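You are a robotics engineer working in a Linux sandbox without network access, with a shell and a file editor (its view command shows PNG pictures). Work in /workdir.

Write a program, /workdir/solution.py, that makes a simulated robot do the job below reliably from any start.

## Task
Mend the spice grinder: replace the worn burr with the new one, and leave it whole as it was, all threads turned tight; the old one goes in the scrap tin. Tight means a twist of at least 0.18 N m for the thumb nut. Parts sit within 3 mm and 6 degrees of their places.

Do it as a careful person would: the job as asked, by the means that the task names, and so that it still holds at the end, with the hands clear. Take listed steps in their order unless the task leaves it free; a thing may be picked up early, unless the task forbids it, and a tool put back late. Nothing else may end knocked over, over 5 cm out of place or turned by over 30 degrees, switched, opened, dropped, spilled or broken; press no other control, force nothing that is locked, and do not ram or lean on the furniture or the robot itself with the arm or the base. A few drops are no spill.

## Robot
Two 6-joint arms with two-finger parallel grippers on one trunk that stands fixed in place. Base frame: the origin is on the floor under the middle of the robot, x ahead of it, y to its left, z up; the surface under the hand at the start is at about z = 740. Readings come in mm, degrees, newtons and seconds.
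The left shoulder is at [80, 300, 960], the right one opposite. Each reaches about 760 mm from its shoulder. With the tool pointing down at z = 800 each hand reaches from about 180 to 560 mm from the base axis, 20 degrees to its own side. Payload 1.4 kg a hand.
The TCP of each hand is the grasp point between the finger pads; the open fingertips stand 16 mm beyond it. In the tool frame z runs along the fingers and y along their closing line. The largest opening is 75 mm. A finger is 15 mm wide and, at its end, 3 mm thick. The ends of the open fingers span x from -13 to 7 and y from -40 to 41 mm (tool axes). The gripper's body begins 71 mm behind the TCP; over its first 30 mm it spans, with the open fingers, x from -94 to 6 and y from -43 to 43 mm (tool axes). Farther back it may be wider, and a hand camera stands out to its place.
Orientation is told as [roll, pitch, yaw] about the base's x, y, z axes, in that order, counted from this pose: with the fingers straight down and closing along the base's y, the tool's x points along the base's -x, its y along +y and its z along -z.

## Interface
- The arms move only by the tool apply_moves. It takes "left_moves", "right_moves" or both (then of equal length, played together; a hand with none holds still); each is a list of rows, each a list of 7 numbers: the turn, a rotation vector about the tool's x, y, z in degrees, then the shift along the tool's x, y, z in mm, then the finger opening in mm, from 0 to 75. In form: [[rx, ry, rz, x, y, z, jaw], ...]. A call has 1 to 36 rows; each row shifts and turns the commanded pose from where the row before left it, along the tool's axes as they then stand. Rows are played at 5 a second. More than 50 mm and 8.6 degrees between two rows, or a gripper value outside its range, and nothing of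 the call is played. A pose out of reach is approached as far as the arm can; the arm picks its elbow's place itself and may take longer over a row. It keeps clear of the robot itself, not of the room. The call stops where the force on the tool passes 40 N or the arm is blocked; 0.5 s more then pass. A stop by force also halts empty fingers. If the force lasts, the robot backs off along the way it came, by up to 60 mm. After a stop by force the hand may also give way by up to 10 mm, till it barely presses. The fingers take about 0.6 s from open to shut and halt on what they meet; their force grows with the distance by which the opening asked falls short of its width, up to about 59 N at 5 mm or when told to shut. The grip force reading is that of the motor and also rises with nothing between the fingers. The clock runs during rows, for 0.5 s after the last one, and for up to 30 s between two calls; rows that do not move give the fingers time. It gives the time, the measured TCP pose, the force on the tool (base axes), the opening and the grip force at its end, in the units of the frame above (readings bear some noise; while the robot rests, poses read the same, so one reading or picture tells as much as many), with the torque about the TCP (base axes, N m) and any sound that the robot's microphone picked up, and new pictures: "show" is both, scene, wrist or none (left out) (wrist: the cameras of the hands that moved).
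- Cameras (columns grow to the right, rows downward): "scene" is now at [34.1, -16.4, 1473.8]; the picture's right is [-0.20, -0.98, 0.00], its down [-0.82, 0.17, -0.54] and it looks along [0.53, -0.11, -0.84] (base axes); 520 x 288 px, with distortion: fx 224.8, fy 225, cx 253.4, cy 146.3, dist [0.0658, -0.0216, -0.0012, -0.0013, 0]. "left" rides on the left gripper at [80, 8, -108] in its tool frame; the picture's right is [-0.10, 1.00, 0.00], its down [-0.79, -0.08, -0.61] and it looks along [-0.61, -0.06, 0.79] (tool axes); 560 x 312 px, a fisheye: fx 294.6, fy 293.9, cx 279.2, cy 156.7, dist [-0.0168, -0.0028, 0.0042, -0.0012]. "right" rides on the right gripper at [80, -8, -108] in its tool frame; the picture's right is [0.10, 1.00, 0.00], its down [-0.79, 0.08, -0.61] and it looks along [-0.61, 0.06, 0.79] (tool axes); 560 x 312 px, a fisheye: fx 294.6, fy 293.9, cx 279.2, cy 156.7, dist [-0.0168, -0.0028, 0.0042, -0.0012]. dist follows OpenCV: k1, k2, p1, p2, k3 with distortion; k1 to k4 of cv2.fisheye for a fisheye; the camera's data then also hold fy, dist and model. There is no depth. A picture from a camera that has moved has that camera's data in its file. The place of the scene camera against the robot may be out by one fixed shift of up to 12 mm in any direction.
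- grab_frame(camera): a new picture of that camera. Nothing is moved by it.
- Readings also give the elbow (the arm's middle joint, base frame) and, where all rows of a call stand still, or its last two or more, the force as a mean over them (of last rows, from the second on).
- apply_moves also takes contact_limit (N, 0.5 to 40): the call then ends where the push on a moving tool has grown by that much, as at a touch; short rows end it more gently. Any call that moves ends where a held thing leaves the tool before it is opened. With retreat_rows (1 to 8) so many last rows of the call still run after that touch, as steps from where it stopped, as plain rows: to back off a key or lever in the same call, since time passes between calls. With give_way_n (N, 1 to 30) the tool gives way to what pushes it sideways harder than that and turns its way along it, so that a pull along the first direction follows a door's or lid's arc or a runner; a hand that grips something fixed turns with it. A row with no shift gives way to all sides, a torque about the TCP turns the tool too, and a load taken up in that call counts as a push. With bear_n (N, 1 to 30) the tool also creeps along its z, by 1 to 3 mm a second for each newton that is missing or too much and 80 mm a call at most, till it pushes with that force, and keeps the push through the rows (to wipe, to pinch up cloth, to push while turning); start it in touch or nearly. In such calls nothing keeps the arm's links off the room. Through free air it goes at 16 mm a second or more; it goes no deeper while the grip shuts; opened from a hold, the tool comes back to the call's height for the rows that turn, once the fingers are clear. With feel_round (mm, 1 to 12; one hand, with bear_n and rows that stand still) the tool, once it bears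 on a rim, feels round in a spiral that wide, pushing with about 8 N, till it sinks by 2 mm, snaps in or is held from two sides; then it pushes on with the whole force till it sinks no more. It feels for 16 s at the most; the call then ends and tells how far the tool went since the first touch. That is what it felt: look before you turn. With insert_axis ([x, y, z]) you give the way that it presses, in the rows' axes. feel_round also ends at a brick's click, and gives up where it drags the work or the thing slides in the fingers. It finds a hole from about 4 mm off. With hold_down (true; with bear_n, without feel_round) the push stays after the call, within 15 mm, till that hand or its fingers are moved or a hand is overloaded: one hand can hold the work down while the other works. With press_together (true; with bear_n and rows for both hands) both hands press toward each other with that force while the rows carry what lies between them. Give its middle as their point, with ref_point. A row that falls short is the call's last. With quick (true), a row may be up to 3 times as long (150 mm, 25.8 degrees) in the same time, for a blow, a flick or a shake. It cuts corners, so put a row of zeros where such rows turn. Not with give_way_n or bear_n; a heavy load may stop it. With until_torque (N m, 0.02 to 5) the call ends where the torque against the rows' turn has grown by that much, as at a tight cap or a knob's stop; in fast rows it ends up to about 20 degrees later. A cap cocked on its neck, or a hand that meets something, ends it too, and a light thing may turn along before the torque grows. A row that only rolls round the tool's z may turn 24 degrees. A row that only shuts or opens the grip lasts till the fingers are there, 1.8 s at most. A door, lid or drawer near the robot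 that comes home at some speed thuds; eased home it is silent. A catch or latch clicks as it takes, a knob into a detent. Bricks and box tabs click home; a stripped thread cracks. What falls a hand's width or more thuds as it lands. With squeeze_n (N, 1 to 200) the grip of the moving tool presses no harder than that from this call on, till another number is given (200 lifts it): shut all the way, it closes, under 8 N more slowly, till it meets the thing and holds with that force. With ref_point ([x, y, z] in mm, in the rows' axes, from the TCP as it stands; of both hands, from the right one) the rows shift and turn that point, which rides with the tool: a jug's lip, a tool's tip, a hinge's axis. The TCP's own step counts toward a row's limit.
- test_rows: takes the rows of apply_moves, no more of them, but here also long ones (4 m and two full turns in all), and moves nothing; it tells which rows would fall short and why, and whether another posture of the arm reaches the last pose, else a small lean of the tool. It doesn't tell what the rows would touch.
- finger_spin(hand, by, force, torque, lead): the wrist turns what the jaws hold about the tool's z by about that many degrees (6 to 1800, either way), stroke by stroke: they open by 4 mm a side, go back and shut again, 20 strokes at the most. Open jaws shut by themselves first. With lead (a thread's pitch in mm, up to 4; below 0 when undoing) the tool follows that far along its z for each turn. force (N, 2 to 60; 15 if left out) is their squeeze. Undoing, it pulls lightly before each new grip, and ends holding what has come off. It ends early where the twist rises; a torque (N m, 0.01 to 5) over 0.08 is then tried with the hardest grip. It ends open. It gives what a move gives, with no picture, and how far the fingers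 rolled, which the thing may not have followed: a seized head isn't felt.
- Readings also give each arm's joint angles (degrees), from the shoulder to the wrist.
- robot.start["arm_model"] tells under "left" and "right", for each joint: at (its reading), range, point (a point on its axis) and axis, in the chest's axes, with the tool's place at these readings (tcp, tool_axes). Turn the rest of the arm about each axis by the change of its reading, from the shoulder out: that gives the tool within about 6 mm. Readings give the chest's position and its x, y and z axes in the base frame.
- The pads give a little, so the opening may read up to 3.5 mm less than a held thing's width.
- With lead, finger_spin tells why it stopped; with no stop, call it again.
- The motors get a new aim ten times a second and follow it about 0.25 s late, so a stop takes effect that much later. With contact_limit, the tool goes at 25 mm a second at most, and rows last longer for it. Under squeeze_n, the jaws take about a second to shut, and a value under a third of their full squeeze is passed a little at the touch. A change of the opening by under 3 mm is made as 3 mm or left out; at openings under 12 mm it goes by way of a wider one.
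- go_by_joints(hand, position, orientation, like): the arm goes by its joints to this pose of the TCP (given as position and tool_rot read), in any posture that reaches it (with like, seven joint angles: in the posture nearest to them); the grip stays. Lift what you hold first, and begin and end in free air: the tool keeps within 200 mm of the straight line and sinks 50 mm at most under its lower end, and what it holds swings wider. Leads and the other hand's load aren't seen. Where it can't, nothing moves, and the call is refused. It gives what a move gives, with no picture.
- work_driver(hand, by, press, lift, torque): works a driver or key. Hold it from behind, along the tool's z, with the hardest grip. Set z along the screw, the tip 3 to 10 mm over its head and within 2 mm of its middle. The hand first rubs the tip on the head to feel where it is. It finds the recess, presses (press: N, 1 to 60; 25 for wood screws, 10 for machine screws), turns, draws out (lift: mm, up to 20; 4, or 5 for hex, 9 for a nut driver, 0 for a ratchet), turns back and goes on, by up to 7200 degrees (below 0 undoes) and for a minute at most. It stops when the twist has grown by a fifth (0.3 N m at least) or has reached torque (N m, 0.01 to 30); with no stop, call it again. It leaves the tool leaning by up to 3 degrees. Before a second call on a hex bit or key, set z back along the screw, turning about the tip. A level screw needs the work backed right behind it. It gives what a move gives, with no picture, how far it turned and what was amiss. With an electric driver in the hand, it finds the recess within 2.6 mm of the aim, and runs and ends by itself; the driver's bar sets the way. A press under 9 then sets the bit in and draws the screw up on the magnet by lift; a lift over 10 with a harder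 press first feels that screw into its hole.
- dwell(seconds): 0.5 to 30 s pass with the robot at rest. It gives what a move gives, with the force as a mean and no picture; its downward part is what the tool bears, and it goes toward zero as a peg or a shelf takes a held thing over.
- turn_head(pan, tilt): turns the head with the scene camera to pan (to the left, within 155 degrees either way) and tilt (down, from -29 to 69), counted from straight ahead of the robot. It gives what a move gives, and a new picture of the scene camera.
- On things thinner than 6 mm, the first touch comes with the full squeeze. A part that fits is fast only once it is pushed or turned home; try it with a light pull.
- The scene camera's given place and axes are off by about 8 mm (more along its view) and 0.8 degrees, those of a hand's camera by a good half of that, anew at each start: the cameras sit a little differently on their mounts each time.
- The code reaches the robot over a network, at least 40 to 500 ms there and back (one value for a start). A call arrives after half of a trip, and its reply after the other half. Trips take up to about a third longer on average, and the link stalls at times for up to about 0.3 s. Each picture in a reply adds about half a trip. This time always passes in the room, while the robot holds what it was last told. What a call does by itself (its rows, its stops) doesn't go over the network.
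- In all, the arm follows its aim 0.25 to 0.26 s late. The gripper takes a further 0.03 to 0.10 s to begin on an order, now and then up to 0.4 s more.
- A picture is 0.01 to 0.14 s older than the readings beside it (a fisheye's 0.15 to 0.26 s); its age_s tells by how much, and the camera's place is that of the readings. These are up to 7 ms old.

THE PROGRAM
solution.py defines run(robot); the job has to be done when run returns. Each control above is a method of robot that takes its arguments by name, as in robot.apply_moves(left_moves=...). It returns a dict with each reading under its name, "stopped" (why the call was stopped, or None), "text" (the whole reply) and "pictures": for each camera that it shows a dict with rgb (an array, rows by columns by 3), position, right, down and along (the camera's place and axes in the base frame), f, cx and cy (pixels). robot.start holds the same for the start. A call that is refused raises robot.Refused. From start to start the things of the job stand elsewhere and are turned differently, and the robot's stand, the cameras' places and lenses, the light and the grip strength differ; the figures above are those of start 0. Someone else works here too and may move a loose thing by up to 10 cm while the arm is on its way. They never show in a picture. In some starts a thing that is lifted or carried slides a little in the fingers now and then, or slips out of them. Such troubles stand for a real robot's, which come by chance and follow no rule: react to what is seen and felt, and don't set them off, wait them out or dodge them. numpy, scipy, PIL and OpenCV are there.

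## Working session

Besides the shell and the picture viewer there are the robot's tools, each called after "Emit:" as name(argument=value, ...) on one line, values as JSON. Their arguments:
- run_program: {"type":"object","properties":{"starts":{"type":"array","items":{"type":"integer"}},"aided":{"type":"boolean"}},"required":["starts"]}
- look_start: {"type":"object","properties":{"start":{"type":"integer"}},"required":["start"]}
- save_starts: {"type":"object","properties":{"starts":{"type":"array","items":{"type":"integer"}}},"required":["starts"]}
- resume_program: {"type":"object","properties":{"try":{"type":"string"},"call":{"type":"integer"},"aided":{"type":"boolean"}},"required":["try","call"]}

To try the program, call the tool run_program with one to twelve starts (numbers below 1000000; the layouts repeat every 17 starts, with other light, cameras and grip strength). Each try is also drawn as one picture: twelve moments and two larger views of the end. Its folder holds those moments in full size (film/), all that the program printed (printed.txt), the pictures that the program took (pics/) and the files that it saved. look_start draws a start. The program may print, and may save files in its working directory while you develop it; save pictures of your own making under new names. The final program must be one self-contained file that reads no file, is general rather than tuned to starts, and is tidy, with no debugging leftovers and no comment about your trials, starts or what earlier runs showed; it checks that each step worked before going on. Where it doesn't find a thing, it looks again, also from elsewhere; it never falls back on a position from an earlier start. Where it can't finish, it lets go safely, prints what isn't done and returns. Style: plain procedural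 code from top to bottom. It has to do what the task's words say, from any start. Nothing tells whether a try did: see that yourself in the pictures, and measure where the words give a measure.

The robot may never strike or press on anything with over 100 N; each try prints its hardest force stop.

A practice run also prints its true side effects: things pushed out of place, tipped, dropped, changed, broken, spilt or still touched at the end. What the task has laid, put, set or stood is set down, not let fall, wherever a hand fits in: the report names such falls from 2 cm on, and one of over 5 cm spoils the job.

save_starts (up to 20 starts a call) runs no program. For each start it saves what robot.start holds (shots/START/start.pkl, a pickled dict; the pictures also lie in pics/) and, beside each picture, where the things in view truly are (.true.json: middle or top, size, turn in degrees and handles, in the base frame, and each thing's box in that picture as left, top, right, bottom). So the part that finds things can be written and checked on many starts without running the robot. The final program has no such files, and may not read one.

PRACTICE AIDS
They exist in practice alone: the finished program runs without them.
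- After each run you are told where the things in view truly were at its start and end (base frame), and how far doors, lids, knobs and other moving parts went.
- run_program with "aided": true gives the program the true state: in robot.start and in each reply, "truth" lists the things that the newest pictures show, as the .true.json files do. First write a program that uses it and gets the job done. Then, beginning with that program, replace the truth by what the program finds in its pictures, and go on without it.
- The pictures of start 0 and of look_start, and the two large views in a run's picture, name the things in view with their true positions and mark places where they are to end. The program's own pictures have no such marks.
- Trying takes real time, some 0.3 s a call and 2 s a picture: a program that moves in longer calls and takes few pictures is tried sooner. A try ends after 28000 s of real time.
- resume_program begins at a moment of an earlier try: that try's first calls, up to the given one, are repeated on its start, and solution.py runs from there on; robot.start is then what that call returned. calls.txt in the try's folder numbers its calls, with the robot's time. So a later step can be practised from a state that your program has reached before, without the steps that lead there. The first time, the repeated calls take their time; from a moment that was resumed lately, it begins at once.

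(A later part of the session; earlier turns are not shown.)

```bash
cd /workdir/dev; cat see.py; echo ------------; cat old/see.py
```

```text
from way import *
from scipy.optimize import least_squares


def look(arm):
    """A view from the hand's camera: the picture, the camera's true pose, and what hides part of it."""
    pic = arm.robot.grab_frame(camera=arm.hand)["pictures"][arm.hand]
    tool = tool_pose(arm)
    view = pic, tool @ arm.eye, [(gripper(arm.width), tool)] + ([(SHAPE[arm.held], tool @ arm.grip)] if arm.held else [])
    dbg.keep(arm, view)
    return view


def behind(view, others):
    """The view with more things that may hide what is looked for."""
    return view[0], view[1], view[2] + others


def look_from(arm, bench, goals):
    """A view from the first of these poses that is free, as a list that is empty where none is."""
    for goal in goals:
        if is_free(arm, bench, [goal], 15):
            travel(arm, bench, goal)
            return [look(arm)]
    return []


def overview(arm, bench, radius, angles):
    """Views of the table from high above."""
    return [view for angle in angles
            for view in look_from(arm, bench, [tool_at(polar(arm, radius, angle, z), pitch, angle)
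                                               for pitch in (0, 8, 16, 30) for z in (1010, 980)])]


def close_views(arm, bench, p):
    """Views of a point from near by, from the left, the right and the front."""
    stances = ((22, 45, 70), (35, 70, 60), (45, 95, 55), (22, 70, 130), (40, 130, 130))
    return [view for side in (-40, 40, 0)
            for view in look_from(arm, bench, [facing(arm, p, pitch, share * side, back, height)
                                               for pitch, back, height in stances for share in (1, 0.6)])]


def find_camera_mount(arm):
    """Finds how the hand's camera truly sits from where the fingers show in its pictures."""
    nominal, T, spread = arm.eye, np.eye(4), doubt([6, 4, 7], 0.3)
    for arm.jaw, fit in ((75, search), (20, refine), (48, refine)):
        play(arm, [], 4)
        T, share, spread = fit(gripper(arm.width), T, spread, [(look(arm)[0], nominal, [])], nominal[:3, 3])
        log("mount", arm.width, round(share, 2), gap(inv(T) @ nominal, nominal))
    arm.eye, arm.jaw = inv(T) @ nominal, 75


def fit_arm(arm, sightings, grinder):
    """Fits the errors of the arm's readings and the grinder's place to where the camera saw the grinder."""
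    home = backward(arm.hand, tool_at(polar(arm, 320, 0, 880), 0, 0))

    def unpack(x):
        arm.offset = x[:6]
        arm.shift = forward(arm.hand, home)[:3, 3] - forward(arm.hand, home + x[:6])[:3, 3] + x[6:9]
        return frame([x[9], x[10], TABLE], turn("z", x[11]))

    def misses(x):
        place, out = unpack(x), [x[:9] / [0.7, 1, 1, 4, 3, 3, 3, 3, 8]]
        for q, seen, weight in sightings:
            tool = tool_pose(arm, q)
            step = gap(place, tool @ seen)
            step[:3] += np.cross(np.radians(step[3:]), tool[:3, 3] - place[:3, 3])
            out.append(weight @ step)
        return np.concatenate(out)

    start = np.concatenate([arm.offset, np.zeros(3), grinder[:2, 3], [yaw_of(grinder)]])
    fit = least_squares(misses, start, loss="soft_l1", f_scale=2)
    dbg.CTX["fit"] = (fit.x, np.abs(fit.fun[9:]).reshape(-1, 6).max(1))
    return unpack(fit.x)


SURVEY = [(25, 0, 60, 250), (30, -45, 30, 225), (30, 45, 30, 225), (15, 0, 20, 235), (45, 0, 70, 200),
          (45, 35, 115, 110), (30, 0, 130, 90), (45, -35, 115, 110), (25, -35, 130, 100)]


def survey(arm, bench):
    """Looks at the grinder from several sides to learn its place and the errors of the arm's readings."""
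    shape, sightings, misses = grinder_shape(bench, ["crank"]), [], 0
    for stance in SURVEY:
        for view in look_from(arm, bench, [facing(arm, bench.grinder[:3, 3], *stance)]):
            tool = tool_pose(arm)
            seen, share, spread = search(shape, bench.grinder, doubt(4, 1.5) if sightings else doubt(12, 3.5), [view], tool[:3, 3])
            dbg.draw(view, [(shape, seen)], "survey %.2f" % share)
            log("survey", stance, round(share, 2), gap(seen, bench.grinder))
            if share > 0.48:
                sightings.append((arm.q, inv(tool) @ seen, np.linalg.cholesky(inv(spread + doubt(0.5, 0.15))).T))
                bench.grinder = fit_arm(arm, sightings, bench.grinder)
                if len(sightings) == 3 and "crank" in bench.fitted:
                    log("arm", *dbg.CTX["fit"])
            else:
                misses += 1
        if misses > 1:
            return False
    log("arm", *dbg.CTX.get("fit", ()))
    return len(sightings) > 2


def recognise(bench, name, views, spots=None):
    """Looks for a thing in the views, at these spots or all over the table. Gives its pose and how well it fits."""
    shape = grinder_shape(bench) if name == "grinder" else SHAPE[name]
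    views = [behind(view, things(bench, [name])) for view in views]
    maps = [likeness(view, colours_of(shape)) for view in views]
    if spots is None:
        spots = likely_spots(shape, views, maps, 4)
        if name in SEAT:
            spots += list(apply(bench.grinder, [(x, y, 72) for x in (-40, 40) for y in (-40, 40)] + [(0, 0, SEAT[name])]))
    if name in SEAT and "board" in bench.places:
        spots = spots + [p + [0, 0, 10] for p in spots if np.abs(apply(inv(bench.places["board"]), p)).max() < 75]
    T, fit = best_pose(shape, resting_turns(name), spots, views, maps, doubt([4, 4, 2], [3, 3, 8]))
    dbg.draws(views, shape, T, "%s %.2f" % (name, fit))
    log("  recognise", name, round(fit, 2), T[:3, 3], T[:3, 2], round(yaw_of(T)))
    return T, fit


def on_table(T):
    return frame([T[0, 3], T[1, 3], TABLE], turn("z", yaw_of(T)))


def find_grinder(arm, bench):
    """Finds the grinder, and with it the errors of the arm's readings."""
    before, bench.grinder = bench.grinder, None
    for radius, angles in ((280, (-12, 12, 32)), (250, (-30, 0, 22, 45)), (340, (40, 20, 0, -20))):
        views = overview(arm, bench, radius, angles)
        T, fit = max((recognise(bench, "grinder", [view]) for view in views), key=lambda found: found[1])
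        if fit > 0.5:
            bench.grinder = on_table(T)
            turns = [frame(R=turn("z", angle)) for angle in (0, 90, 180, 270)]
            if before is not None:
                bench.grinder = min((bench.grinder @ R for R in turns), key=lambda G: abs(gap(G, before)[5]))
            elif not survey(arm, bench):
                continue
            return
    bench.grinder = before
    raise Trouble("the grinder is not to be found")
------------
from parts import *
from scipy.optimize import least_squares


def tool_at(p, pitch, yaw):
    """The tool's pose with the closing line level and the fingers leaning ahead by pitch."""
    return frame(p, turn("z", yaw) @ turn("y", -pitch) @ DOWN)


def bearing(arm, p):
    d = np.asarray(p)[:2] - shoulder(arm.hand)[1][:2]
    return np.degrees(np.arctan2(d[1], d[0]))


def polar(arm, radius, angle, z):
    base = shoulder(arm.hand)[1]
    return np.array([base[0], base[1], z]) + turn("z", angle) @ [radius, 0, 0]


def yaw_of(T):
    return np.degrees(np.arctan2(-T[0, 1], T[1, 1]))


def tilt_of(T):
    return np.degrees(np.arccos(np.clip(T[2, 2], -1, 1)))


def upright(T, at=0.0):
    """The pose set upright about the point at that height on its axis."""
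    return frame(apply(T, [0, 0, at]) - [0, 0, at], turn("z", yaw_of(T)))


def facing(arm, p, pitch, side, back, height):
    """A pose of the tool that far before and above a point, turned by side from the arm's bearing to it."""
    yaw = bearing(arm, p) + side
    return tool_at(p + turn("z", yaw) @ [-back, 0, height], pitch, yaw)


def grinder_shape(bench, without=()):
    return BASE + [piece for name in bench.fitted if name not in without for piece in seated(name)]


def things(bench, without=()):
    """All that stands on the table, as solids with their poses."""
    loose = [(SHAPE[name], T) for name, T in bench.places.items() if name not in without]
    return [(grinder_shape(bench, without), bench.grinder)] + loose


def hand_points(arm):
    points = skin(gripper(max(arm.jaw, arm.width)) + CAMERA_BODY)
    return np.vstack([points, apply(arm.grip, skin(SHAPE[arm.held]))]) if arm.held else points


def is_free(arm, bench, poses, margin, without=()):
    """Whether the hand can take all these poses and stay that far from the things on the table."""
    points, others = hand_points(arm), things(bench, without)
    return all(reachable(arm, T, 3) for T in poses) and all(clearance(apply(T, points), others) > margin for T in poses)


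def sweep(arm, A, B):
    """Poses from A to B on a way that curves round the arm's base."""
    base, swing = shoulder(arm.hand)[1], bearing(arm, B[:3, 3]) - bearing(arm, A[:3, 3])
    way, count = gap(moved(B, np.array([0, 0, 0, 0, 0, -swing]), base), A), len(line(A, B, 32))
    return [moved(moved(A, way * k / count, A[:3, 3]), np.array([0, 0, 0, 0, 0, swing * k / count]), base)
            for k in range(1, count + 1)]


def travel(arm, bench, goal):
    """Goes to a pose by the lowest way that stays clear of the things on the table."""
    start = tool_pose(arm)
    for margin in (18, 10, 4):
        for level in np.arange(min(start[2, 3], goal[2, 3]), 1070, 20):
            ends = [raised(T, max(level - T[2, 3], 0)) for T in (start, goal)]
            ends = [T if reachable(arm, T, 3) else tool_at(T[:3, 3], 35, yaw_of(T)) for T in ends]
            for across in (line(*ends, 32), sweep(arm, *ends)):
                way = line(start, ends[0], 30) + across + line(ends[1], goal, 25)
                if is_free(arm, bench, across, margin) and all(reachable(arm, T, -1) for T in way):
                    log("  travel", margin, level, goal[:3, 3], len(way))
                    return follow(arm, way, 5)
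    raise Trouble("there is no clear way for the hand")


def look(arm):
    """A view from the hand's camera: the picture, the camera's true pose, and the hand that hides part of it."""
    pic = arm.robot.grab_frame(camera=arm.hand)["pictures"][arm.hand]
    tool = tool_pose(arm)
    view = pic, tool @ arm.eye, [(gripper(arm.width), tool)]
    dbg.keep(arm, view)
    return view


def behind(view, others):
    """The view with more things that may hide what is looked for."""
    return view[0], view[1], view[2] + others


def find_camera_mount(arm):
    """Finds how the hand's camera truly sits from where the fingers show in its pictures."""
    nominal, T, spread = arm.eye, np.eye(4), doubt([6, 4, 7], 0.3)
    for arm.jaw, fit in ((75, search), (20, refine), (48, refine)):
        play(arm, [], 4)
        T, share, spread = fit(gripper(arm.width), T, spread, [(look(arm)[0], nominal, [])], nominal[:3, 3])
        log("mount", arm.width, round(share, 2), gap(inv(T) @ nominal, nominal))
    arm.eye, arm.jaw = inv(T) @ nominal, 75


def fit_arm(arm, sightings, grinder):
    """Fits the errors of the arm's readings and the grinder's place to where the camera saw the grinder."""
    home = backward(arm.hand, tool_at(polar(arm, 320, 0, 880), 0, 0))

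    def unpack(x):
        arm.offset = x[:6]
        arm.shift = forward(arm.hand, home)[:3, 3] - forward(arm.hand, home + x[:6])[:3, 3] + x[6:9]
        return frame([x[9], x[10], TABLE], turn("z", x[11]))

    def misses(x):
        place, out = unpack(x), [x[:9] / [0.7, 1, 1, 4, 3, 3, 3, 3, 8]]
        for q, seen, weight in sightings:
            tool = tool_pose(arm, q)
            step = gap(place, tool @ seen)
            step[:3] += np.cross(np.radians(step[3:]), tool[:3, 3] - place[:3, 3])
            out.append(weight @ step)
        return np.concatenate(out)

    start = np.concatenate([arm.offset, np.zeros(3), grinder[:2, 3], [yaw_of(grinder)]])
    fit = least_squares(misses, start, loss="soft_l1", f_scale=2)
    dbg.CTX["fit"] = (fit.x, np.abs(fit.fun[9:]).reshape(-1, 6).max(1))
    return unpack(fit.x)


SURVEY = [(25, 0, 60, 250), (30, -45, 30, 225), (30, 45, 30, 225), (15, 0, 20, 235), (45, 0, 70, 200),
          (45, 35, 115, 110), (30, 0, 130, 90), (45, -35, 115, 110), (25, -35, 130, 100)]


def survey(arm, bench):
    """Looks at the grinder from several sides to learn its place and the errors of the arm's readings."""
    shape, sightings = grinder_shape(bench), []
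    for stance in SURVEY:
        goal = facing(arm, bench.grinder[:3, 3], *stance)
        if not is_free(arm, bench, [goal], 15):
            continue
        travel(arm, bench, goal)
        view, tool = look(arm), tool_pose(arm)
        seen, share, spread = search(shape, bench.grinder, doubt(4, 1.5) if sightings else doubt(10, 3.5), [view], tool[:3, 3])
        dbg.draw(view, [(shape, seen)], "survey %.2f" % share)
        log("survey", stance, round(share, 2), gap(seen, bench.grinder))
        if share > 0.45:
            sightings.append((arm.q, inv(tool) @ seen, np.linalg.cholesky(inv(spread + doubt(0.5, 0.15))).T))
            bench.grinder = fit_arm(arm, sightings, bench.grinder)
    log("arm", *dbg.CTX.pop("fit"))
    if len(sightings) < 3:
        raise Trouble("the grinder could not be made out")


def fit_or_search(shape, T, near, far, views, pivot=None):
    """Fits a pose close to the belief, or farther from it where that matches clearly better."""
    close = refine(shape, T, near, views, pivot)
    wide = search(shape, T, far, views, pivot, 2000, 3)
    return wide if wide[1] > 1.1 * close[1] + 0.04 else close


def see_grinder(arm, bench, view, loose=()):
    """Where the grinder shows in this view. The loose parts only count as hiding it."""
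    tool = tool_pose(arm)
    others = [(seated(name), bench.grinder) for name in loose if name in bench.fitted]
    view = behind(view, others + ([(SHAPE[arm.held], tool @ arm.grip)] if arm.held else []))
    shape = grinder_shape(bench, loose)
    T, share, _ = fit_or_search(shape, bench.grinder, doubt(1.5, 0.4), doubt(4, 1.2), [view], tool[:3, 3])
    dbg.draw(view, [(shape, T)] + view[2][1:], "grinder %.2f" % share)
    log("  grinder", view[0]["n"], round(share, 2), gap(T, bench.grinder))
    if share < 0.35:
        raise Trouble("the grinder is not where it was")
    return T


def see_grip(arm, view):
    """Updates how the held part lies in the fingers."""
    shape, pivot = SHAPE[arm.held], np.array([1.0, 0, 9])
    own = view[0], arm.eye, [(gripper(arm.width), np.eye(4))]
    T, share, _ = fit_or_search(shape, arm.grip, doubt([0.8, 0.6, 0.8], 0.6), doubt([4, 1, 4], [1.5, 6, 1.5]), [own], pivot)
    dbg.draw(own, [(shape, T)], "grip %.2f" % share)
    log("  grip", view[0]["n"], round(share, 2), gap(T, arm.grip), "w", arm.width)
    arm.grip = T
    return share
```

```bash
cd /workdir/dev; cat old/job.py; echo -----------; cat dbg.py; cat use.sh; cat x7.py
```

```text
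from see import *

# For each part: the fingers' lean, how far its axis lies ahead of the TCP and its foot below it, and its width.
GRIPS = {"nut": (30, 5, 20.6, 25), "crank": (30, 6, 24.4, 21.6), "hopper": (30, 5, 72, 19),
         "ring": (38, 6, 25, 45), "worn burr": (45, 7, 22.8, 31), "new burr": (45, 7, 19.3, 32)}
SQUEEZE = 35
PITCH = 1.0


def grasp_pose(name, place, yaw):
    """The tool's pose that holds a part standing at this place."""
    pitch, ahead, below, _ = GRIPS[name]
    return tool_at(place[:3, 3] + turn("z", yaw) @ [-ahead, 0, below], pitch, yaw)


def grasp_yaws(arm, name, place):
    """The directions from which the part can be gripped, the handiest first."""
    toward = bearing(arm, place[:3, 3])
    if name != "crank":
        return toward + np.array([0, -15, 15, -30, 30, -45, 45, -60, 60])
    sides = (yaw_of(place) + np.array([90, -90, 0, 180]) - toward + 180) % 360 - 180
    return toward + sides[np.argsort(np.abs(sides) + [0, 0, 50, 50])]


def move(arm, T, step=5, **options):
    return follow(arm, line(tool_pose(arm), T, step), **options)


def holds(arm, name):
    return abs(arm.width - GRIPS[name][3]) < 3.5


def close_on(arm, name, place, squeeze=SQUEEZE):
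    arm.jaw, arm.empty_bias = 0, arm.bias.copy()
    grip = inv(tool_pose(arm)) @ place
    play(arm, [], 1, squeeze_n=squeeze)
    grip[1, 3] = 0
    if not holds(arm, name):
        raise Trouble("the fingers missed the %s" % name)
    arm.held, arm.grip = name, grip


def let_go(arm, room=14):
    arm.jaw = min(75, GRIPS[arm.held][3] + room)
    play(arm, [], 2)
    arm.held, arm.bias = None, arm.empty_bias


def check_held(arm):
    """Makes sure that the part is still in the fingers, and sees how it lies there."""
    view = look(arm)
    if not holds(arm, arm.held) or see_grip(arm, view) < 0.25:
        raise Trouble("the %s has left the fingers" % arm.held)
    return view


def seat_pose(grinder, name):
    return upright(grinder @ frame([0, 0, SEAT[name]]))


def reach_for(arm, bench, name, yaw, loose=()):
    """Brings the open fingers round a part that sits on the grinder, and gives the part's pose."""
    arm.jaw = min(75, GRIPS[name][3] + 22)
    travel(arm, bench, raised(grasp_pose(name, seat_pose(bench.grinder, name), yaw), 28))
    for height in (8, 0):
        place = seat_pose(see_grinder(arm, bench, look(arm), loose), name)
        move(arm, raised(grasp_pose(name, place, yaw), height))
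    settle(arm, grasp_pose(name, place, yaw), 0.8)
    return place


def stroke_range(arm, place):
    """The two directions between which the hand can swing round the nut."""
    toward = bearing(arm, place[:3, 3])
    ends = [max(a for a in range(0, 86, 5) if a == 0 or reachable(arm, raised(grasp_pose("nut", place, toward + way * a), 20), 10))
            for way in (-1, 1)]
    return toward - ends[0], toward + ends[1]


def swing(arm, place, start, end, rise=0.0, step=7.5, **options):
    """Swings the hand round the nut's axis, rising that much on the way."""
    shares = np.linspace(0, 1, int(abs(end - start) / step) + 2)[1:]
    return follow(arm, [raised(grasp_pose("nut", place, start + k * (end - start)), k * rise) for k in shares], **options)


def see_nut(arm, bench):
    """Sees where the nut is, and how high it stands over its seat."""
    view = look(arm)
    grinder = see_grinder(arm, bench, view, ("crank", "nut"))
    seat = grinder @ frame([0, 0, SEAT["nut"]])
    T, share, _ = search(SHAPE["nut"], raised(seat, 4), doubt([0.5, 0.5, 4], 0.5), [behind(view, [(seated("crank"), grinder)])], tries=1000)
    dbg.draw(view, [(SHAPE["nut"], T)], "nut %.2f" % share)
    log("  nut", round(share, 2), gap(T, seat))
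    return upright(raised(seat, gap(T, seat)[2])), gap(T, seat)[2]


def unscrew_nut(arm, bench):
    first, last = stroke_range(arm, seat_pose(bench.grinder, "nut"))
    place = reach_for(arm, bench, "nut", first)
    rise = PITCH * (last - first) / 360
    log("strokes", first, last)
    for stroke in range(int(12 * 360 / (last - first))):
        close_on(arm, "nut", place)
        swing(arm, place, first, last, rise, rest=1, free=False)
        place = raised(place, rise)
        dbg.state(arm, "undo %d" % stroke)
        if (stroke + 1) * rise > 5.6:
            move(arm, raised(grasp_pose("nut", place, last), 7), 2, free=False)
            lifted = arm.q
            if see_nut(arm, bench)[1] > (stroke + 1) * rise + 3.5:
                move(arm, raised(grasp_pose("nut", place, last), 20), 4)
                bench.fitted.remove("nut")
                check_held(arm)
                return
            move(arm, grasp_pose("nut", place, last), 3, rest=1, free=False)
        let_go(arm)
        swing(arm, place, last, first, rest=4)
        if stroke % 4 == 0:
            place = see_nut(arm, bench)[0]
            settle(arm, grasp_pose("nut", place, first), 1.0)
    raise Trouble("the nut does not come off")


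def lift_off(arm, bench, name):
    """Grips a part on the grinder and draws it up off the shaft."""
    place, height = seat_pose(bench.grinder, name), SHAFT_TOP + 12 - SEAT[name]
    yaws = [yaw for yaw in grasp_yaws(arm, name, place)
            if all(reachable(arm, raised(grasp_pose(name, place, yaw), z)) for z in (0, height))]
    if not yaws:
        raise Trouble("the %s is out of reach" % name)
    place = reach_for(arm, bench, name, yaws[0], ("crank",))
    close_on(arm, name, place)
    dbg.state(arm, "gripped")
    bench.fitted.remove(name)
    top = raised(grasp_pose(name, place, yaws[0]), height)
    for z in (-0.75 * height, -0.4 * height, 0):
        move(arm, raised(top, z), 6, rest=2)
        log("  lift", gap(tool_pose(arm), raised(top, z)))
    settle(arm, top, 3)
    check_held(arm)


def free_spot(arm, bench):
    """A clear place on the table for the held part, with the tool's pose that stands it there."""
    name, points, others = arm.held, hand_points(arm), things(bench)
    side = (yaw_of(tool_pose(arm)) - bearing(arm, tool_pose(arm)[:3, 3])) * 0
    own = yaw_of(tool_pose(arm) @ arm.grip) - yaw_of(tool_pose(arm))
    options = []
    for radius in range(330, 480, 20):
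        for angle in range(-40, 51, 4):
            place = frame(polar(arm, radius, angle, TABLE), turn("z", angle + side + own))
            tool, away = place @ inv(arm.grip), place[:3, 3] - bench.grinder[:3, 3]
            if -110 < away[0] < 30 and place[0, 3] > 330 and reachable(arm, tool, 8):
                room = min(clearance(apply(raised(tool, z), points), others) for z in (0, 60, 120))
                options.append((min(room, 45) - 0.04 * np.linalg.norm(away), room, place, tool))
    _, room, place, tool = max(options, key=lambda option: option[0])
    log("  spot", place[:3, 3], room)
    if room < 10:
        raise Trouble("there is no room on the table for the %s" % name)
    return place


def see_part(arm, bench, name, views, near, far):
    """Fits a part on the table to the views, and keeps its pose."""
    views = [behind(view, things(bench, [name])) for view in views]
    T, share, spread = fit_or_search(SHAPE[name], bench.places[name], near, far, views)
    dbg.draw(views[-1], [(SHAPE[name], T)], "%s %.2f" % (name, share))
    log("  part", name, views[-1][0]["n"], round(share, 2), gap(T, bench.places[name]), np.sqrt(np.diag(spread)))
    if share < 0.35:
        raise Trouble("the %s is not where it was" % name)
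    bench.places[name] = T
    return T


def set_down(arm, bench):
    """Stands the held part on a clear place of the table."""
    name, place = arm.held, free_spot(arm, bench)
    travel(arm, bench, raised(place @ inv(arm.grip), 25))
    check_held(arm)
    move(arm, raised(place @ inv(arm.grip), 8))
    move(arm, raised(place @ inv(arm.grip), -1.5), 2.5, free=False)
    dbg.state(arm, "down")
    bench.places[name] = upright(tool_pose(arm) @ arm.grip)
    let_go(arm, 20)
    move(arm, raised(tool_pose(arm), 30), 8)
    see_part(arm, bench, name, [look(arm)], doubt(1.5, [0.5, 0.5, 2]), doubt([5, 5, 2], [1, 1, 5]))


def pick_up(arm, bench, name):
    """Takes a part that stands on the table."""
    arm.jaw, place = min(75, GRIPS[name][3] + 22), bench.places[name]
    yaws = [yaw for yaw in grasp_yaws(arm, name, place)
            if is_free(arm, bench, [raised(grasp_pose(name, place, yaw), z) for z in (0, 30)], 6, [name, "board"])]
    if not yaws:
        raise Trouble("the %s is out of reach" % name)
    travel(arm, bench, raised(grasp_pose(name, place, yaws[0]), 30))
    for height in (8, 0):
        place = upright(see_part(arm, bench, name, [look(arm)], doubt(1.5, [0.5, 0.5, 2]), doubt([5, 5, 2], [1, 1, 5])))
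        yaw = min(grasp_yaws(arm, name, place), key=lambda a: abs(a - yaws[0]))
        move(arm, raised(grasp_pose(name, place, yaw), height))
    settle(arm, grasp_pose(name, place, yaw), 0.8)
    close_on(arm, name, see_part(arm, bench, name, [look(arm)], doubt(1.0, [0.5, 0.5, 1]), doubt(2, 1)))
    dbg.state(arm, "gripped")
    del bench.places[name]
    check_held(arm)
    move(arm, raised(tool_pose(arm), 35), 8)
    check_held(arm)


def put_in_tin(arm, bench):
    """Lays the held part on the floor of the tin."""
    tin = bench.places["tin"]
    toward = bearing(arm, tin[:3, 3])
    for pitch, short in ((45, 0), (45, 10), (50, 10), (54, 12), (57, 15), (60, 18), (64, 20)):
        goal = facing(arm, tin[:3, 3], pitch, 0, 7 + short, 0)
        goal = raised(goal, TABLE + 6 - apply(goal, hand_points(arm))[:, 2].min())
        if all(reachable(arm, raised(goal, z), 4) for z in (0, 60)):
            break
    log("  tin", pitch, short, goal[:3, 3])
    travel(arm, bench, raised(goal, 55))
    check_held(arm)
    move(arm, raised(goal, 12))
    settle(arm, raised(goal, 12), 2)
    move(arm, goal, 4, free=False)
    dbg.state(arm, "in tin")
    look(arm)
    let_go(arm, 10)
    move(arm, raised(goal, 60), 10)
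    look(arm)


def hover(arm, bench, yaw, tolerance):
    """Holds the part over the tip of the shaft, on its axis, and gives the pose of its seat."""
    name = arm.held
    above = SHAFT_TOP + 3 - SEAT[name]
    seat = frame(seat_pose(bench.grinder, name)[:3, 3], turn("z", yaw))
    travel(arm, bench, raised(seat @ inv(arm.grip), above + 14))
    for _ in range(4):
        grinder = see_grinder(arm, bench, check_held(arm), ("crank",))
        seat[:3, 3] = apply(grinder, [0, 0, SHAFT_TOP]) - [0, 0, SHAFT_TOP - SEAT[name]]
        goal = raised(seat @ inv(arm.grip), above)
        miss = gap(tool_pose(arm), goal)
        log("  hover", miss)
        if np.linalg.norm(miss[:2]) < tolerance and abs(miss[2]) < 2:
            break
        if np.linalg.norm(miss[:3]) > 4:
            move(arm, goal)
        settle(arm, goal, 0.7 * tolerance)
    return seat


def fitting_yaw(arm, bench, name):
    """How the held part is to be turned on the grinder."""
    if name in ("crank", "hopper"):
        return yaw_of(bench.grinder)
    return bearing(arm, bench.grinder[:3, 3]) + yaw_of(tool_pose(arm) @ arm.grip) - yaw_of(tool_pose(arm))


def put_on(arm, bench):
    """Leads the held part down the shaft to its seat."""
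    name = arm.held
    seat = hover(arm, bench, fitting_yaw(arm, bench, name), 0.7)
    end = 3.5 if name == "new burr" else -1.0
    for height in (SHAFT_TOP - SEAT[name] - 8, SHAFT_TOP - SEAT[name] - 30, end):
        goal = raised(seat @ inv(arm.grip), max(height, end))
        move(arm, goal, 4, free=False)
        log("  down", height, gap(tool_pose(arm), goal))
        dbg.state(arm, "down")
        look(arm)
    let_go(arm)
    bench.fitted.append(name)
    move(arm, raised(tool_pose(arm), 28), 8)
    see_grinder(arm, bench, look(arm))
    dbg.state(arm, "fitted")


def screw_on(arm, bench):
    last, first = stroke_range(arm, seat_pose(bench.grinder, "nut"))
    seat = hover(arm, bench, first + yaw_of(tool_pose(arm) @ arm.grip) - yaw_of(tool_pose(arm)), 0.5)
    move(arm, raised(seat @ inv(arm.grip), 3), 2, free=False)
    dbg.state(arm, "on stud")
    bench.fitted.append("nut")
    place, height = see_nut(arm, bench)
    dbg.checkpoint("stud", arm, bench)
    rise = -PITCH * (first - last) / 360
    for stroke in range(20):
        swing(arm, raised(place, -1.5), first, last, rise, rest=2, free=False)
        dbg.state(arm, "screw %d" % stroke)
        let_go(arm)
        swing(arm, place, last, first, rest=4)
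        place, height = see_nut(arm, bench)
        settle(arm, grasp_pose("nut", place, first), 1.0)
        if height < 0.9:
            break
        close_on(arm, "nut", place, 20)
    dbg.checkpoint("low", arm, bench)
    for stroke in range(3):
        close_on(arm, "nut", place, 12)
        for a in np.arange(first, last + 10, -10):
            swing(arm, place, a, a - 10, 0, 2.5, rest=2, free=False)
            dbg.state(arm, "tighten %d %d" % (stroke, a - first - 10))
        let_go(arm)
        swing(arm, place, a - 10, first, rest=4)
    move(arm, raised(tool_pose(arm), 40), 8)


def run(robot):
    robot = dbg.Counting(robot)
    arm = new_arm(robot, "right")
    bench = SimpleNamespace(grinder=None, fitted=["worn burr", "ring", "hopper", "crank", "nut"], places={})
    dbg.seed(robot, bench)
    move(arm, raised(tool_pose(arm), 50), 25, rest=0, free=False)
    follow(arm, sweep(arm, tool_pose(arm), tool_at(polar(arm, 300, bearing(arm, tool_pose(arm)[:3, 3]), 1010), 15, bearing(arm, tool_pose(arm)[:3, 3]))), 4)
    dbg.scene(robot)
    find_camera_mount(arm)
    survey(arm, bench)
    for angle, pitch in ((-28, 8), (-20, 22), (36, 22), (36, 8), (8, 8)):
        travel(arm, bench, tool_at(polar(arm, 320, angle, 1000), pitch, angle))
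        look(arm)
    dbg.scene(robot)
    dbg.step("unscrew", arm, bench)
    unscrew_nut(arm, bench)
    set_down(arm, bench)
    for name in ("crank", "hopper", "ring"):
        dbg.step("off " + name, arm, bench)
        lift_off(arm, bench, name)
        set_down(arm, bench)
    dbg.step("off burr", arm, bench)
    lift_off(arm, bench, "worn burr")
    put_in_tin(arm, bench)
    dbg.step("new burr", arm, bench)
    views = []
    for stance in ((25, 25, 40, 70), (25, -25, 40, 70), (45, 0, 40, 50)):
        goal = facing(arm, bench.places["new burr"][:3, 3], *stance)
        if is_free(arm, bench, [goal], 10):
            travel(arm, bench, goal)
            views.append(look(arm))
    dbg.leaning(arm, bench)
    see_part(arm, bench, "new burr", views, doubt(2, 1), doubt(5, 3))
    for name in ("new burr", "ring", "hopper", "crank"):
        dbg.step("on " + name, arm, bench)
        pick_up(arm, bench, name)
        put_on(arm, bench)
    dbg.step("on nut", arm, bench)
    pick_up(arm, bench, "nut")
    screw_on(arm, bench)
-----------
import pickle,numpy as np,cv2
np.set_printoptions(precision=2,suppress=True,linewidth=220)
LOG=None
def log(*a):
    global LOG
    if LOG is None: LOG=open('log.txt','w')
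    print(*a,file=LOG,flush=True)
def truth(s,name):
    for x in s.get('truth') or []:
        if x['name']==name and 'centre' in x: return x
N=[0,0];CTX={}
def keep(arm,view):
    CTX["held"]=arm.held;CTX["grip"]=arm.grip
    N[0]+=1;pic=view[0];pic['n']=N[0]
    pickle.dump(dict(pic=dict(pic),C=view[1],tool=view[2][0][1],width=arm.width,q=arm.q,t=arm.reply['t'],truth=arm.reply.get('truth'),ctx=dict(CTX)),open('v%03d.pkl'%N[0],'wb'))
    cv2.imwrite('v%03d_right.png'%N[0],pic['rgb'][:,:,::-1])
def draw(view,items,label=''):
    import mdl
    N[1]+=1
    im=mdl.overlay(view[0],[(s,T,view,c) for (s,T),c in zip(items,[(0,255,255),(255,0,255),(0,255,0),(255,255,0)])],label='v%d %s'%(view[0].get('n',0),label))
    cv2.imwrite('o%03d.jpg'%N[1],im)
def tr(s):
    return ' | '.join('%s %s y%d t%d'%(x['name'].split()[-1][:4],[int(v) for v in x['centre']],x['yaw'],x['tilt']) for x in s.get('truth') or [] if 'centre' in x and x['name'].split()[-1] not in('leaflet','tin','board'))
class Counting:
    def __init__(s,robot,n=0): s._r=robot;s.n=n;s.start=robot.start;s.Refused=robot.Refused
    def __getattr__(s,k):
        f=getattr(s._r,k)
        def g(**kw):
            s.n+=1;return f(**kw)
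        return g
def checkpoint(name,arm,*more):
    r=arm.robot;arm.robot=None;rep=arm.reply;arm.reply={k:v for k,v in rep.items() if k!='pictures'}
    pickle.dump((r.n,N,arm,more),open('cp_%s.pkl'%name,'wb'));arm.robot=r;log('CHECKPOINT',name,'call',r.n)
def restore(robot,f):
    n,NN,arm,more=pickle.load(open(f,'rb'));arm.robot=Counting(robot,n);N[:]=NN
    return (arm,*more)

def trace(arm,rows,last,qc):
    r=arm.reply
    with open('trace.pkl','ab') as f: pickle.dump(dict(t=r['t'],rows=rows,last=last,qc=qc,q=arm.q,F=r.get('right_mean force'),F1=r['right_contact_force'],T=r['right_ft_torque'],w=arm.width,gf=r['right_finger_force'],ctx=dict(CTX),text=r['text']),f)
def traces(run):
    out=[];f=open(run+'/trace.pkl','rb')
    while True:
        try: out.append(pickle.load(f))
        except EOFError: return out
def state(arm,tag):
    r=arm.reply;extra=[l for l in r['text'].split('\n') if not l.startswith(('right_','left_','t:','chest','head','right joints'))]
    s=tr(arm.robot.grab_frame(camera='right'),arm.held) if r.get('truth') is not None or AIDED else ''
    log('%.1f'%r['t'],tag,'w',arm.width,r['right_finger_force'],'F',r.get('right_mean force'),'T',r['right_ft_torque'],extra or '',s)
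AIDED=False
def tr(s,only=None):
    return ' | '.join('%s %s y%d t%d'%(x['name'].replace('spice grinder ','').replace('grinding ','').replace('grinder ','').replace('brass ','').replace('thumb ',''),[int(v) for v in x['centre']],x['yaw'],x['tilt']) for x in s.get('truth') or [] if 'centre' in x and x['name'].split()[-1] not in('leaflet','tin','board') and (only is None or only in x['name'] or 'base' in x['name']))
def step(name,arm,bench):
    CTX['step']=name;log('=====',name,'t',arm.reply['t'],'view',N[0],'bias',arm.bias);checkpoint(name.replace(' ','_'),arm,bench)
def scene(robot):
    r=robot.grab_frame(camera='scene');k=CTX['scenes']=CTX.get('scenes',0)+1
    pickle.dump(dict(pic=r['pictures']['scene'],truth=r.get('truth')),open('scene%d.pkl'%k,'wb'));cv2.imwrite('scene%d.png'%k,r['pictures']['scene']['rgb'][:,:,::-1])
def layout():
    import os,json,glob
    s=int(os.getcwd().split('start')[-1].split('_')[0])%17;th={}
    for f in glob.glob('/workdir/shots/%d/pics/*.true.json'%s):
        for x in json.load(open(f))['things']:
            if 'centre' in x: th.setdefault(x['name'],x)
    return th
def seed(robot,bench):
    global AIDED
    from vis import frame,turn
    AIDED=bool(robot.start.get('truth'));th=layout()
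    P=lambda n,z:frame([*th[n]['centre'][:2],z],turn('z',th[n]['yaw']))
    bench.grinder=P('thumb nut',740)
    bench.places.update({'tin':P('scrap tin',740),'board':P('spares board',740),'new burr':P('new burr',th['new burr']['foot_top_z'][0])})
def leaning(arm,bench):
    if layout()['new burr']['tilt']>5: raise SystemExit
#!/bin/bash
printf 'import sys\nsys.path.insert(0,"/workdir/dev")\nfrom %s import run\n' $1 > /workdir/solution.py
from job import *
def st(arm,tag):
    r=arm.reply
    log('%.1f'%r['t'],tag,'w',arm.width,r['right_finger_force'],'F',r.get('right_mean force'),'Tz',r['right_ft_torque'][2],[l for l in r['text'].split('\n') if 'heard' in l],' | '.join('%s %s y%s t%s'%(x['name'][-5:],x['centre'],x['yaw'],x['tilt']) for x in arm.robot.grab_frame(camera='right')['truth'] if 'centre' in x and x['name'][-4:] in('base','rank',' nut')))
def see_crank(arm,bench):
    view=look(arm);g=see_grinder(arm,bench,view,("crank",))
    seat=g@frame([0,0,SEAT["crank"]])
    T,share,_=search(SHAPE["crank"],seat,doubt(0.7,[1,1,5]),[behind(view,[(seated("nut"),g)])],tries=1000)
    dbg.draw(view,[(SHAPE["crank"],T)],"crank %.2f"%share)
    log('crank',share,gap(T,seat));return T,seat
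def run(robot):
    arm,bench=dbg.restore(robot,'/workdir/runs/013_start0/cp_low.pkl')
    last, first = stroke_range(arm, seat_pose(bench.grinder, "nut"))
    place,height=see_nut(arm,bench)
    st(arm,'begin')
    for stroke in range(3):
        close_on(arm, "nut", place, 24)
        marks=np.arange(first, last + 20, -50 if stroke<2 else -15)
        for a,b in zip(marks,marks[1:]):
            swing(arm, place, a, b, 0, 5, rest=2, free=False)
            st(arm, "tighten %d %d" % (stroke, b - first))
        let_go(arm)
        swing(arm, place, b, first, rest=4)
    move(arm, raised(tool_pose(arm), 40), 8)
    st(arm,'tight')
    dbg.checkpoint('tight',arm,bench)
    knob=np.array([68.5,0,0])
    seat=seat_pose(bench.grinder,"crank")
    yaw=bearing(arm,apply(seat,knob))
    hold=lambda T:tool_at(apply(T,knob)+turn("z",yaw)@[-5,0,36],30,yaw)
    arm.jaw=50
    travel(arm,bench,raised(hold(seat),25))
    T,seat=see_crank(arm,bench)
    move(arm,raised(hold(T),5))
    T,seat=see_crank(arm,bench)
    move(arm,hold(T))
    arm.jaw=0;play(arm,[],1,squeeze_n=15)
    st(arm,'knob')
    goal=tool_pose(arm)
    for k in range(4):
        T,seat=see_crank(arm,bench)
        err=gap(T,seat)[5]
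        if abs(err)<0.7: break
        goal=moved(tool_pose(arm),np.array([0,0,0,0,0,-err]),seat[:3,3])
        move(arm,goal,2,free=False)
        st(arm,'turned')
    arm.jaw=45;play(arm,[],2)
    move(arm, raised(tool_pose(arm), 40), 8)
    T,seat=see_crank(arm,bench)
    st(arm,'left')
    place=reach_for(arm,bench,"nut",first,("crank",))
    close_on(arm, "nut", place, 24)
    marks=np.arange(first, first-70, -8)
    for a,b in zip(marks,marks[1:]):
        swing(arm, place, a, b, 0, 4, rest=2, free=False)
        st(arm, "again %d" % (b - first))
    let_go(arm)
    move(arm, raised(tool_pose(arm), 40), 8)
    st(arm,'end')
```

```bash
cd /workdir/dev; cat mdl.py | tail -32; cat mos.py; cat c2.py; ls ../runs; ls ../runs/013_start0 | head -50; ls ../start0/pics
```

```text
      lathe([(P['col'],P['t1']),(P['col'],P['c1'])],GREEN,creases=False),block((-8,-75,15),(8,-50,45),None)]+[lathe([(3.8,P['t1']),(3.5,P['t1']+1)],BRASS,(a*P['scr'],b*P['scr']),False,16) for a in(-1,1) for b in(-1,1)]
def hopper_m(P):
    return [lathe([(P['cyl'],P['c1']),(P['cyl'],P['h1'])],BRASS,creases=False),lathe([(P['cyl'],P['h1']),(P['rim'],P['h2'])],BRASS),lathe([(P['tube'],120),(P['tube'],P['u1'])],BRASS)]
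def crank_m(P):
    k=P['kr']
    return [block((-P['hub'],-P['hub'],P['u1']),(P['hub'],P['hub'],P['u2']),GREEN),block((5,-P['aw'],P['a0']),(P['ax'],P['aw'],P['a1']),GREEN,1.5),
      lathe([(P['k0'],P['a1']),(k-.7,P['k1']-14),(k,P['k1']-9),(k-.3,P['k1']-4),(k-2,P['k1']-1.2),(k-5,P['k1'])],None,(P['kx'],0),False,24)]
def nut_m(P):
    return [lathe([(P['neck'],P['u2']),(P['neck'],P['n1']+1)],BRASS,creases=False),lathe([(P['nr'],P['n1']),(P['nr'],P['n2'])],BRASS)]
def whole(P=GP): return base_m(P)+hopper_m(P)+crank_m(P)+nut_m(P)
def overlay(pic,items,sc=2,crop=None,gamma=.7,label=None):
    flip=pic['model']=='fisheye';H,W=pic['rgb'].shape[:2]
    im=(255*(pic['rgb'][:,:,::-1]/255.)**gamma).astype(np.uint8)
    if flip: im=im[::-1,::-1]
    im=cv2.resize(im,None,fx=sc,fy=sc,interpolation=cv2.INTER_CUBIC)
    for solids,T,view,col in items:
        m=visible(solids,T,view)
        if not len(m): continue
        u=in_picture(m,T,view)[0]
        if flip: u=[W-1,H-1]-u
        for p in (u+.5)*sc-.5: cv2.circle(im,(int(p[0]*16),int(p[1]*16)),10,col,-1,cv2.LINE_AA,4)
    if crop: im=im[int(crop[1]*sc):int(crop[3]*sc),int(crop[0]*sc):int(crop[2]*sc)].copy()
    if label: cv2.putText(im,label,(3,14),0,.5,(0,255,255),1)
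    return im
def tile(ims,cols,out):
    H=max(i.shape[0] for i in ims);W=max(i.shape[1] for i in ims)
    ims=[cv2.copyMakeBorder(i,0,H-i.shape[0],0,W-i.shape[1],cv2.BORDER_CONSTANT) for i in ims]
    while len(ims)%cols: ims.append(ims[0]*0)
    cv2.imwrite(out,np.vstack([np.hstack(ims[i:i+cols]) for i in range(0,len(ims),cols)]))
def diff(A,B):
    "shift and turn (outer axes) from B to A"
    return np.r_[A[:3,3]-B[:3,3],Rotation.from_matrix(A[:3,:3]@B[:3,:3].T).as_rotvec(degrees=True)]
import sys,cv2,numpy as np
# usage: mos.py out cols scale files...
out=sys.argv[1];cols=int(sys.argv[2]);sc=float(sys.argv[3])
ims=[]
for f in sys.argv[4:]:
    im=cv2.imread(f)
    if im is None: continue
    if f.endswith(('_left.png','_right.png')): im=im[::-1,::-1]
    im=cv2.resize(im,None,fx=sc,fy=sc,interpolation=cv2.INTER_CUBIC)
    cv2.putText(im,f.split('/')[-1][:-4],(3,14),cv2.FONT_HERSHEY_SIMPLEX,.5,(0,255,255),1)
    ims.append(im)
H=max(i.shape[0] for i in ims);W=max(i.shape[1] for i in ims)
ims=[cv2.copyMakeBorder(i,0,H-i.shape[0],0,W-i.shape[1],cv2.BORDER_CONSTANT) for i in ims]
while len(ims)%cols: ims.append(ims[0]*0)
cv2.imwrite(out,np.vstack([np.hstack(ims[i:i+cols]) for i in range(0,len(ims),cols)]))
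import sys,glob,pickle,time,os
from find import *
import mdl,dbg,find
find.log=lambda *a:None
def V(run,n):
    d=pickle.load(open('%s/v%03d.pkl'%(run,n),'rb'));pic={k:v for k,v in d['pic'].items() if not isinstance(k,tuple)}
    return (pic,d['C'],[(gripper(d['width']),d['tool'])])
def yaw_of(T): return np.degrees(np.arctan2(-T[0, 1], T[1, 1]))
ims=[]
for run in sorted(glob.glob('/workdir/runs/013_start*')):
    n,N,arm,(bench,)=pickle.load(open(run+'/cp_unscrew.pkl','rb'))
    G=BASE+[p for nm in bench.fitted for p in seated(nm)]
    vs=[V(run,N[0]-k) for k in (4,1,0)];known=[];found=[]
    for name in('grinder','tin','board','new burr'):
        t=time.time();shape=G if name=='grinder' else SHAPE[name]
        views=[(v[0],v[1],v[2]+known) for v in (vs[2:] if name=='grinder' else vs)]
        maps=[likeness(v,colours_of(shape)) for v in views]
        spots=likely_spots(shape,views,maps,4)
        if name=='new burr': spots+=[p+[0,0,10] for p in spots]
        T,sc=best_pose(shape,resting_turns(name),spots,views,maps,doubt([4,4,2],[2,2,8]))
        ref=bench.grinder if name=='grinder' else bench.places[name]
        print(run[-3:],name,'%.2f'%sc,T[:3,3]-ref[:3,3],'yaw %.0f'%((yaw_of(T)-yaw_of(ref)+180)%360-180),'tilt %.0f'%np.degrees(np.arccos(T[2,2])),'spots',np.array([np.linalg.norm((p-ref[:3,3])[:2]) for p in spots[:4]]).round(),'%.1fs'%(time.time()-t),flush=True)
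        known.append((shape,ref if name=='grinder' else T))
002_start13
003_start13
004_start0
005_start0
005_start15
005_start7
005_start9
006_start0
007_start0
008_start0
009_start0
010_start0
011_start0
012_start0
012_start17
012_start34
012_start51
013_start0
013_start10
013_start14
013_start2
013_start4
013_start5
013_start8
013_start9
014_start0
calls.txt
cp_low.pkl
cp_new_burr.pkl
cp_off_burr.pkl
cp_off_crank.pkl
cp_off_hopper.pkl
cp_off_ring.pkl
cp_on_crank.pkl
cp_on_hopper.pkl
cp_on_new_burr.pkl
cp_on_nut.pkl
cp_on_ring.pkl
cp_stud.pkl
cp_unscrew.pkl
film
film.png
log.txt
o001.jpg
o002.jpg
o003.jpg
o004.jpg
o005.jpg
o006.jpg
o007.jpg
o008.jpg
o009.jpg
o010.jpg
o011.jpg
o012.jpg
o013.jpg
o014.jpg
o015.jpg
o016.jpg
o017.jpg
o018.jpg
o019.jpg
o020.jpg
o021.jpg
o022.jpg
o023.jpg
o024.jpg
o025.jpg
o026.jpg
o027.jpg
o028.jpg
o029.jpg
o030.jpg
o031.jpg
o032.jpg
o033.jpg
000_left.json
000_left.png
000_right.json
000_right.png
000_scene.json
000_scene.png
```

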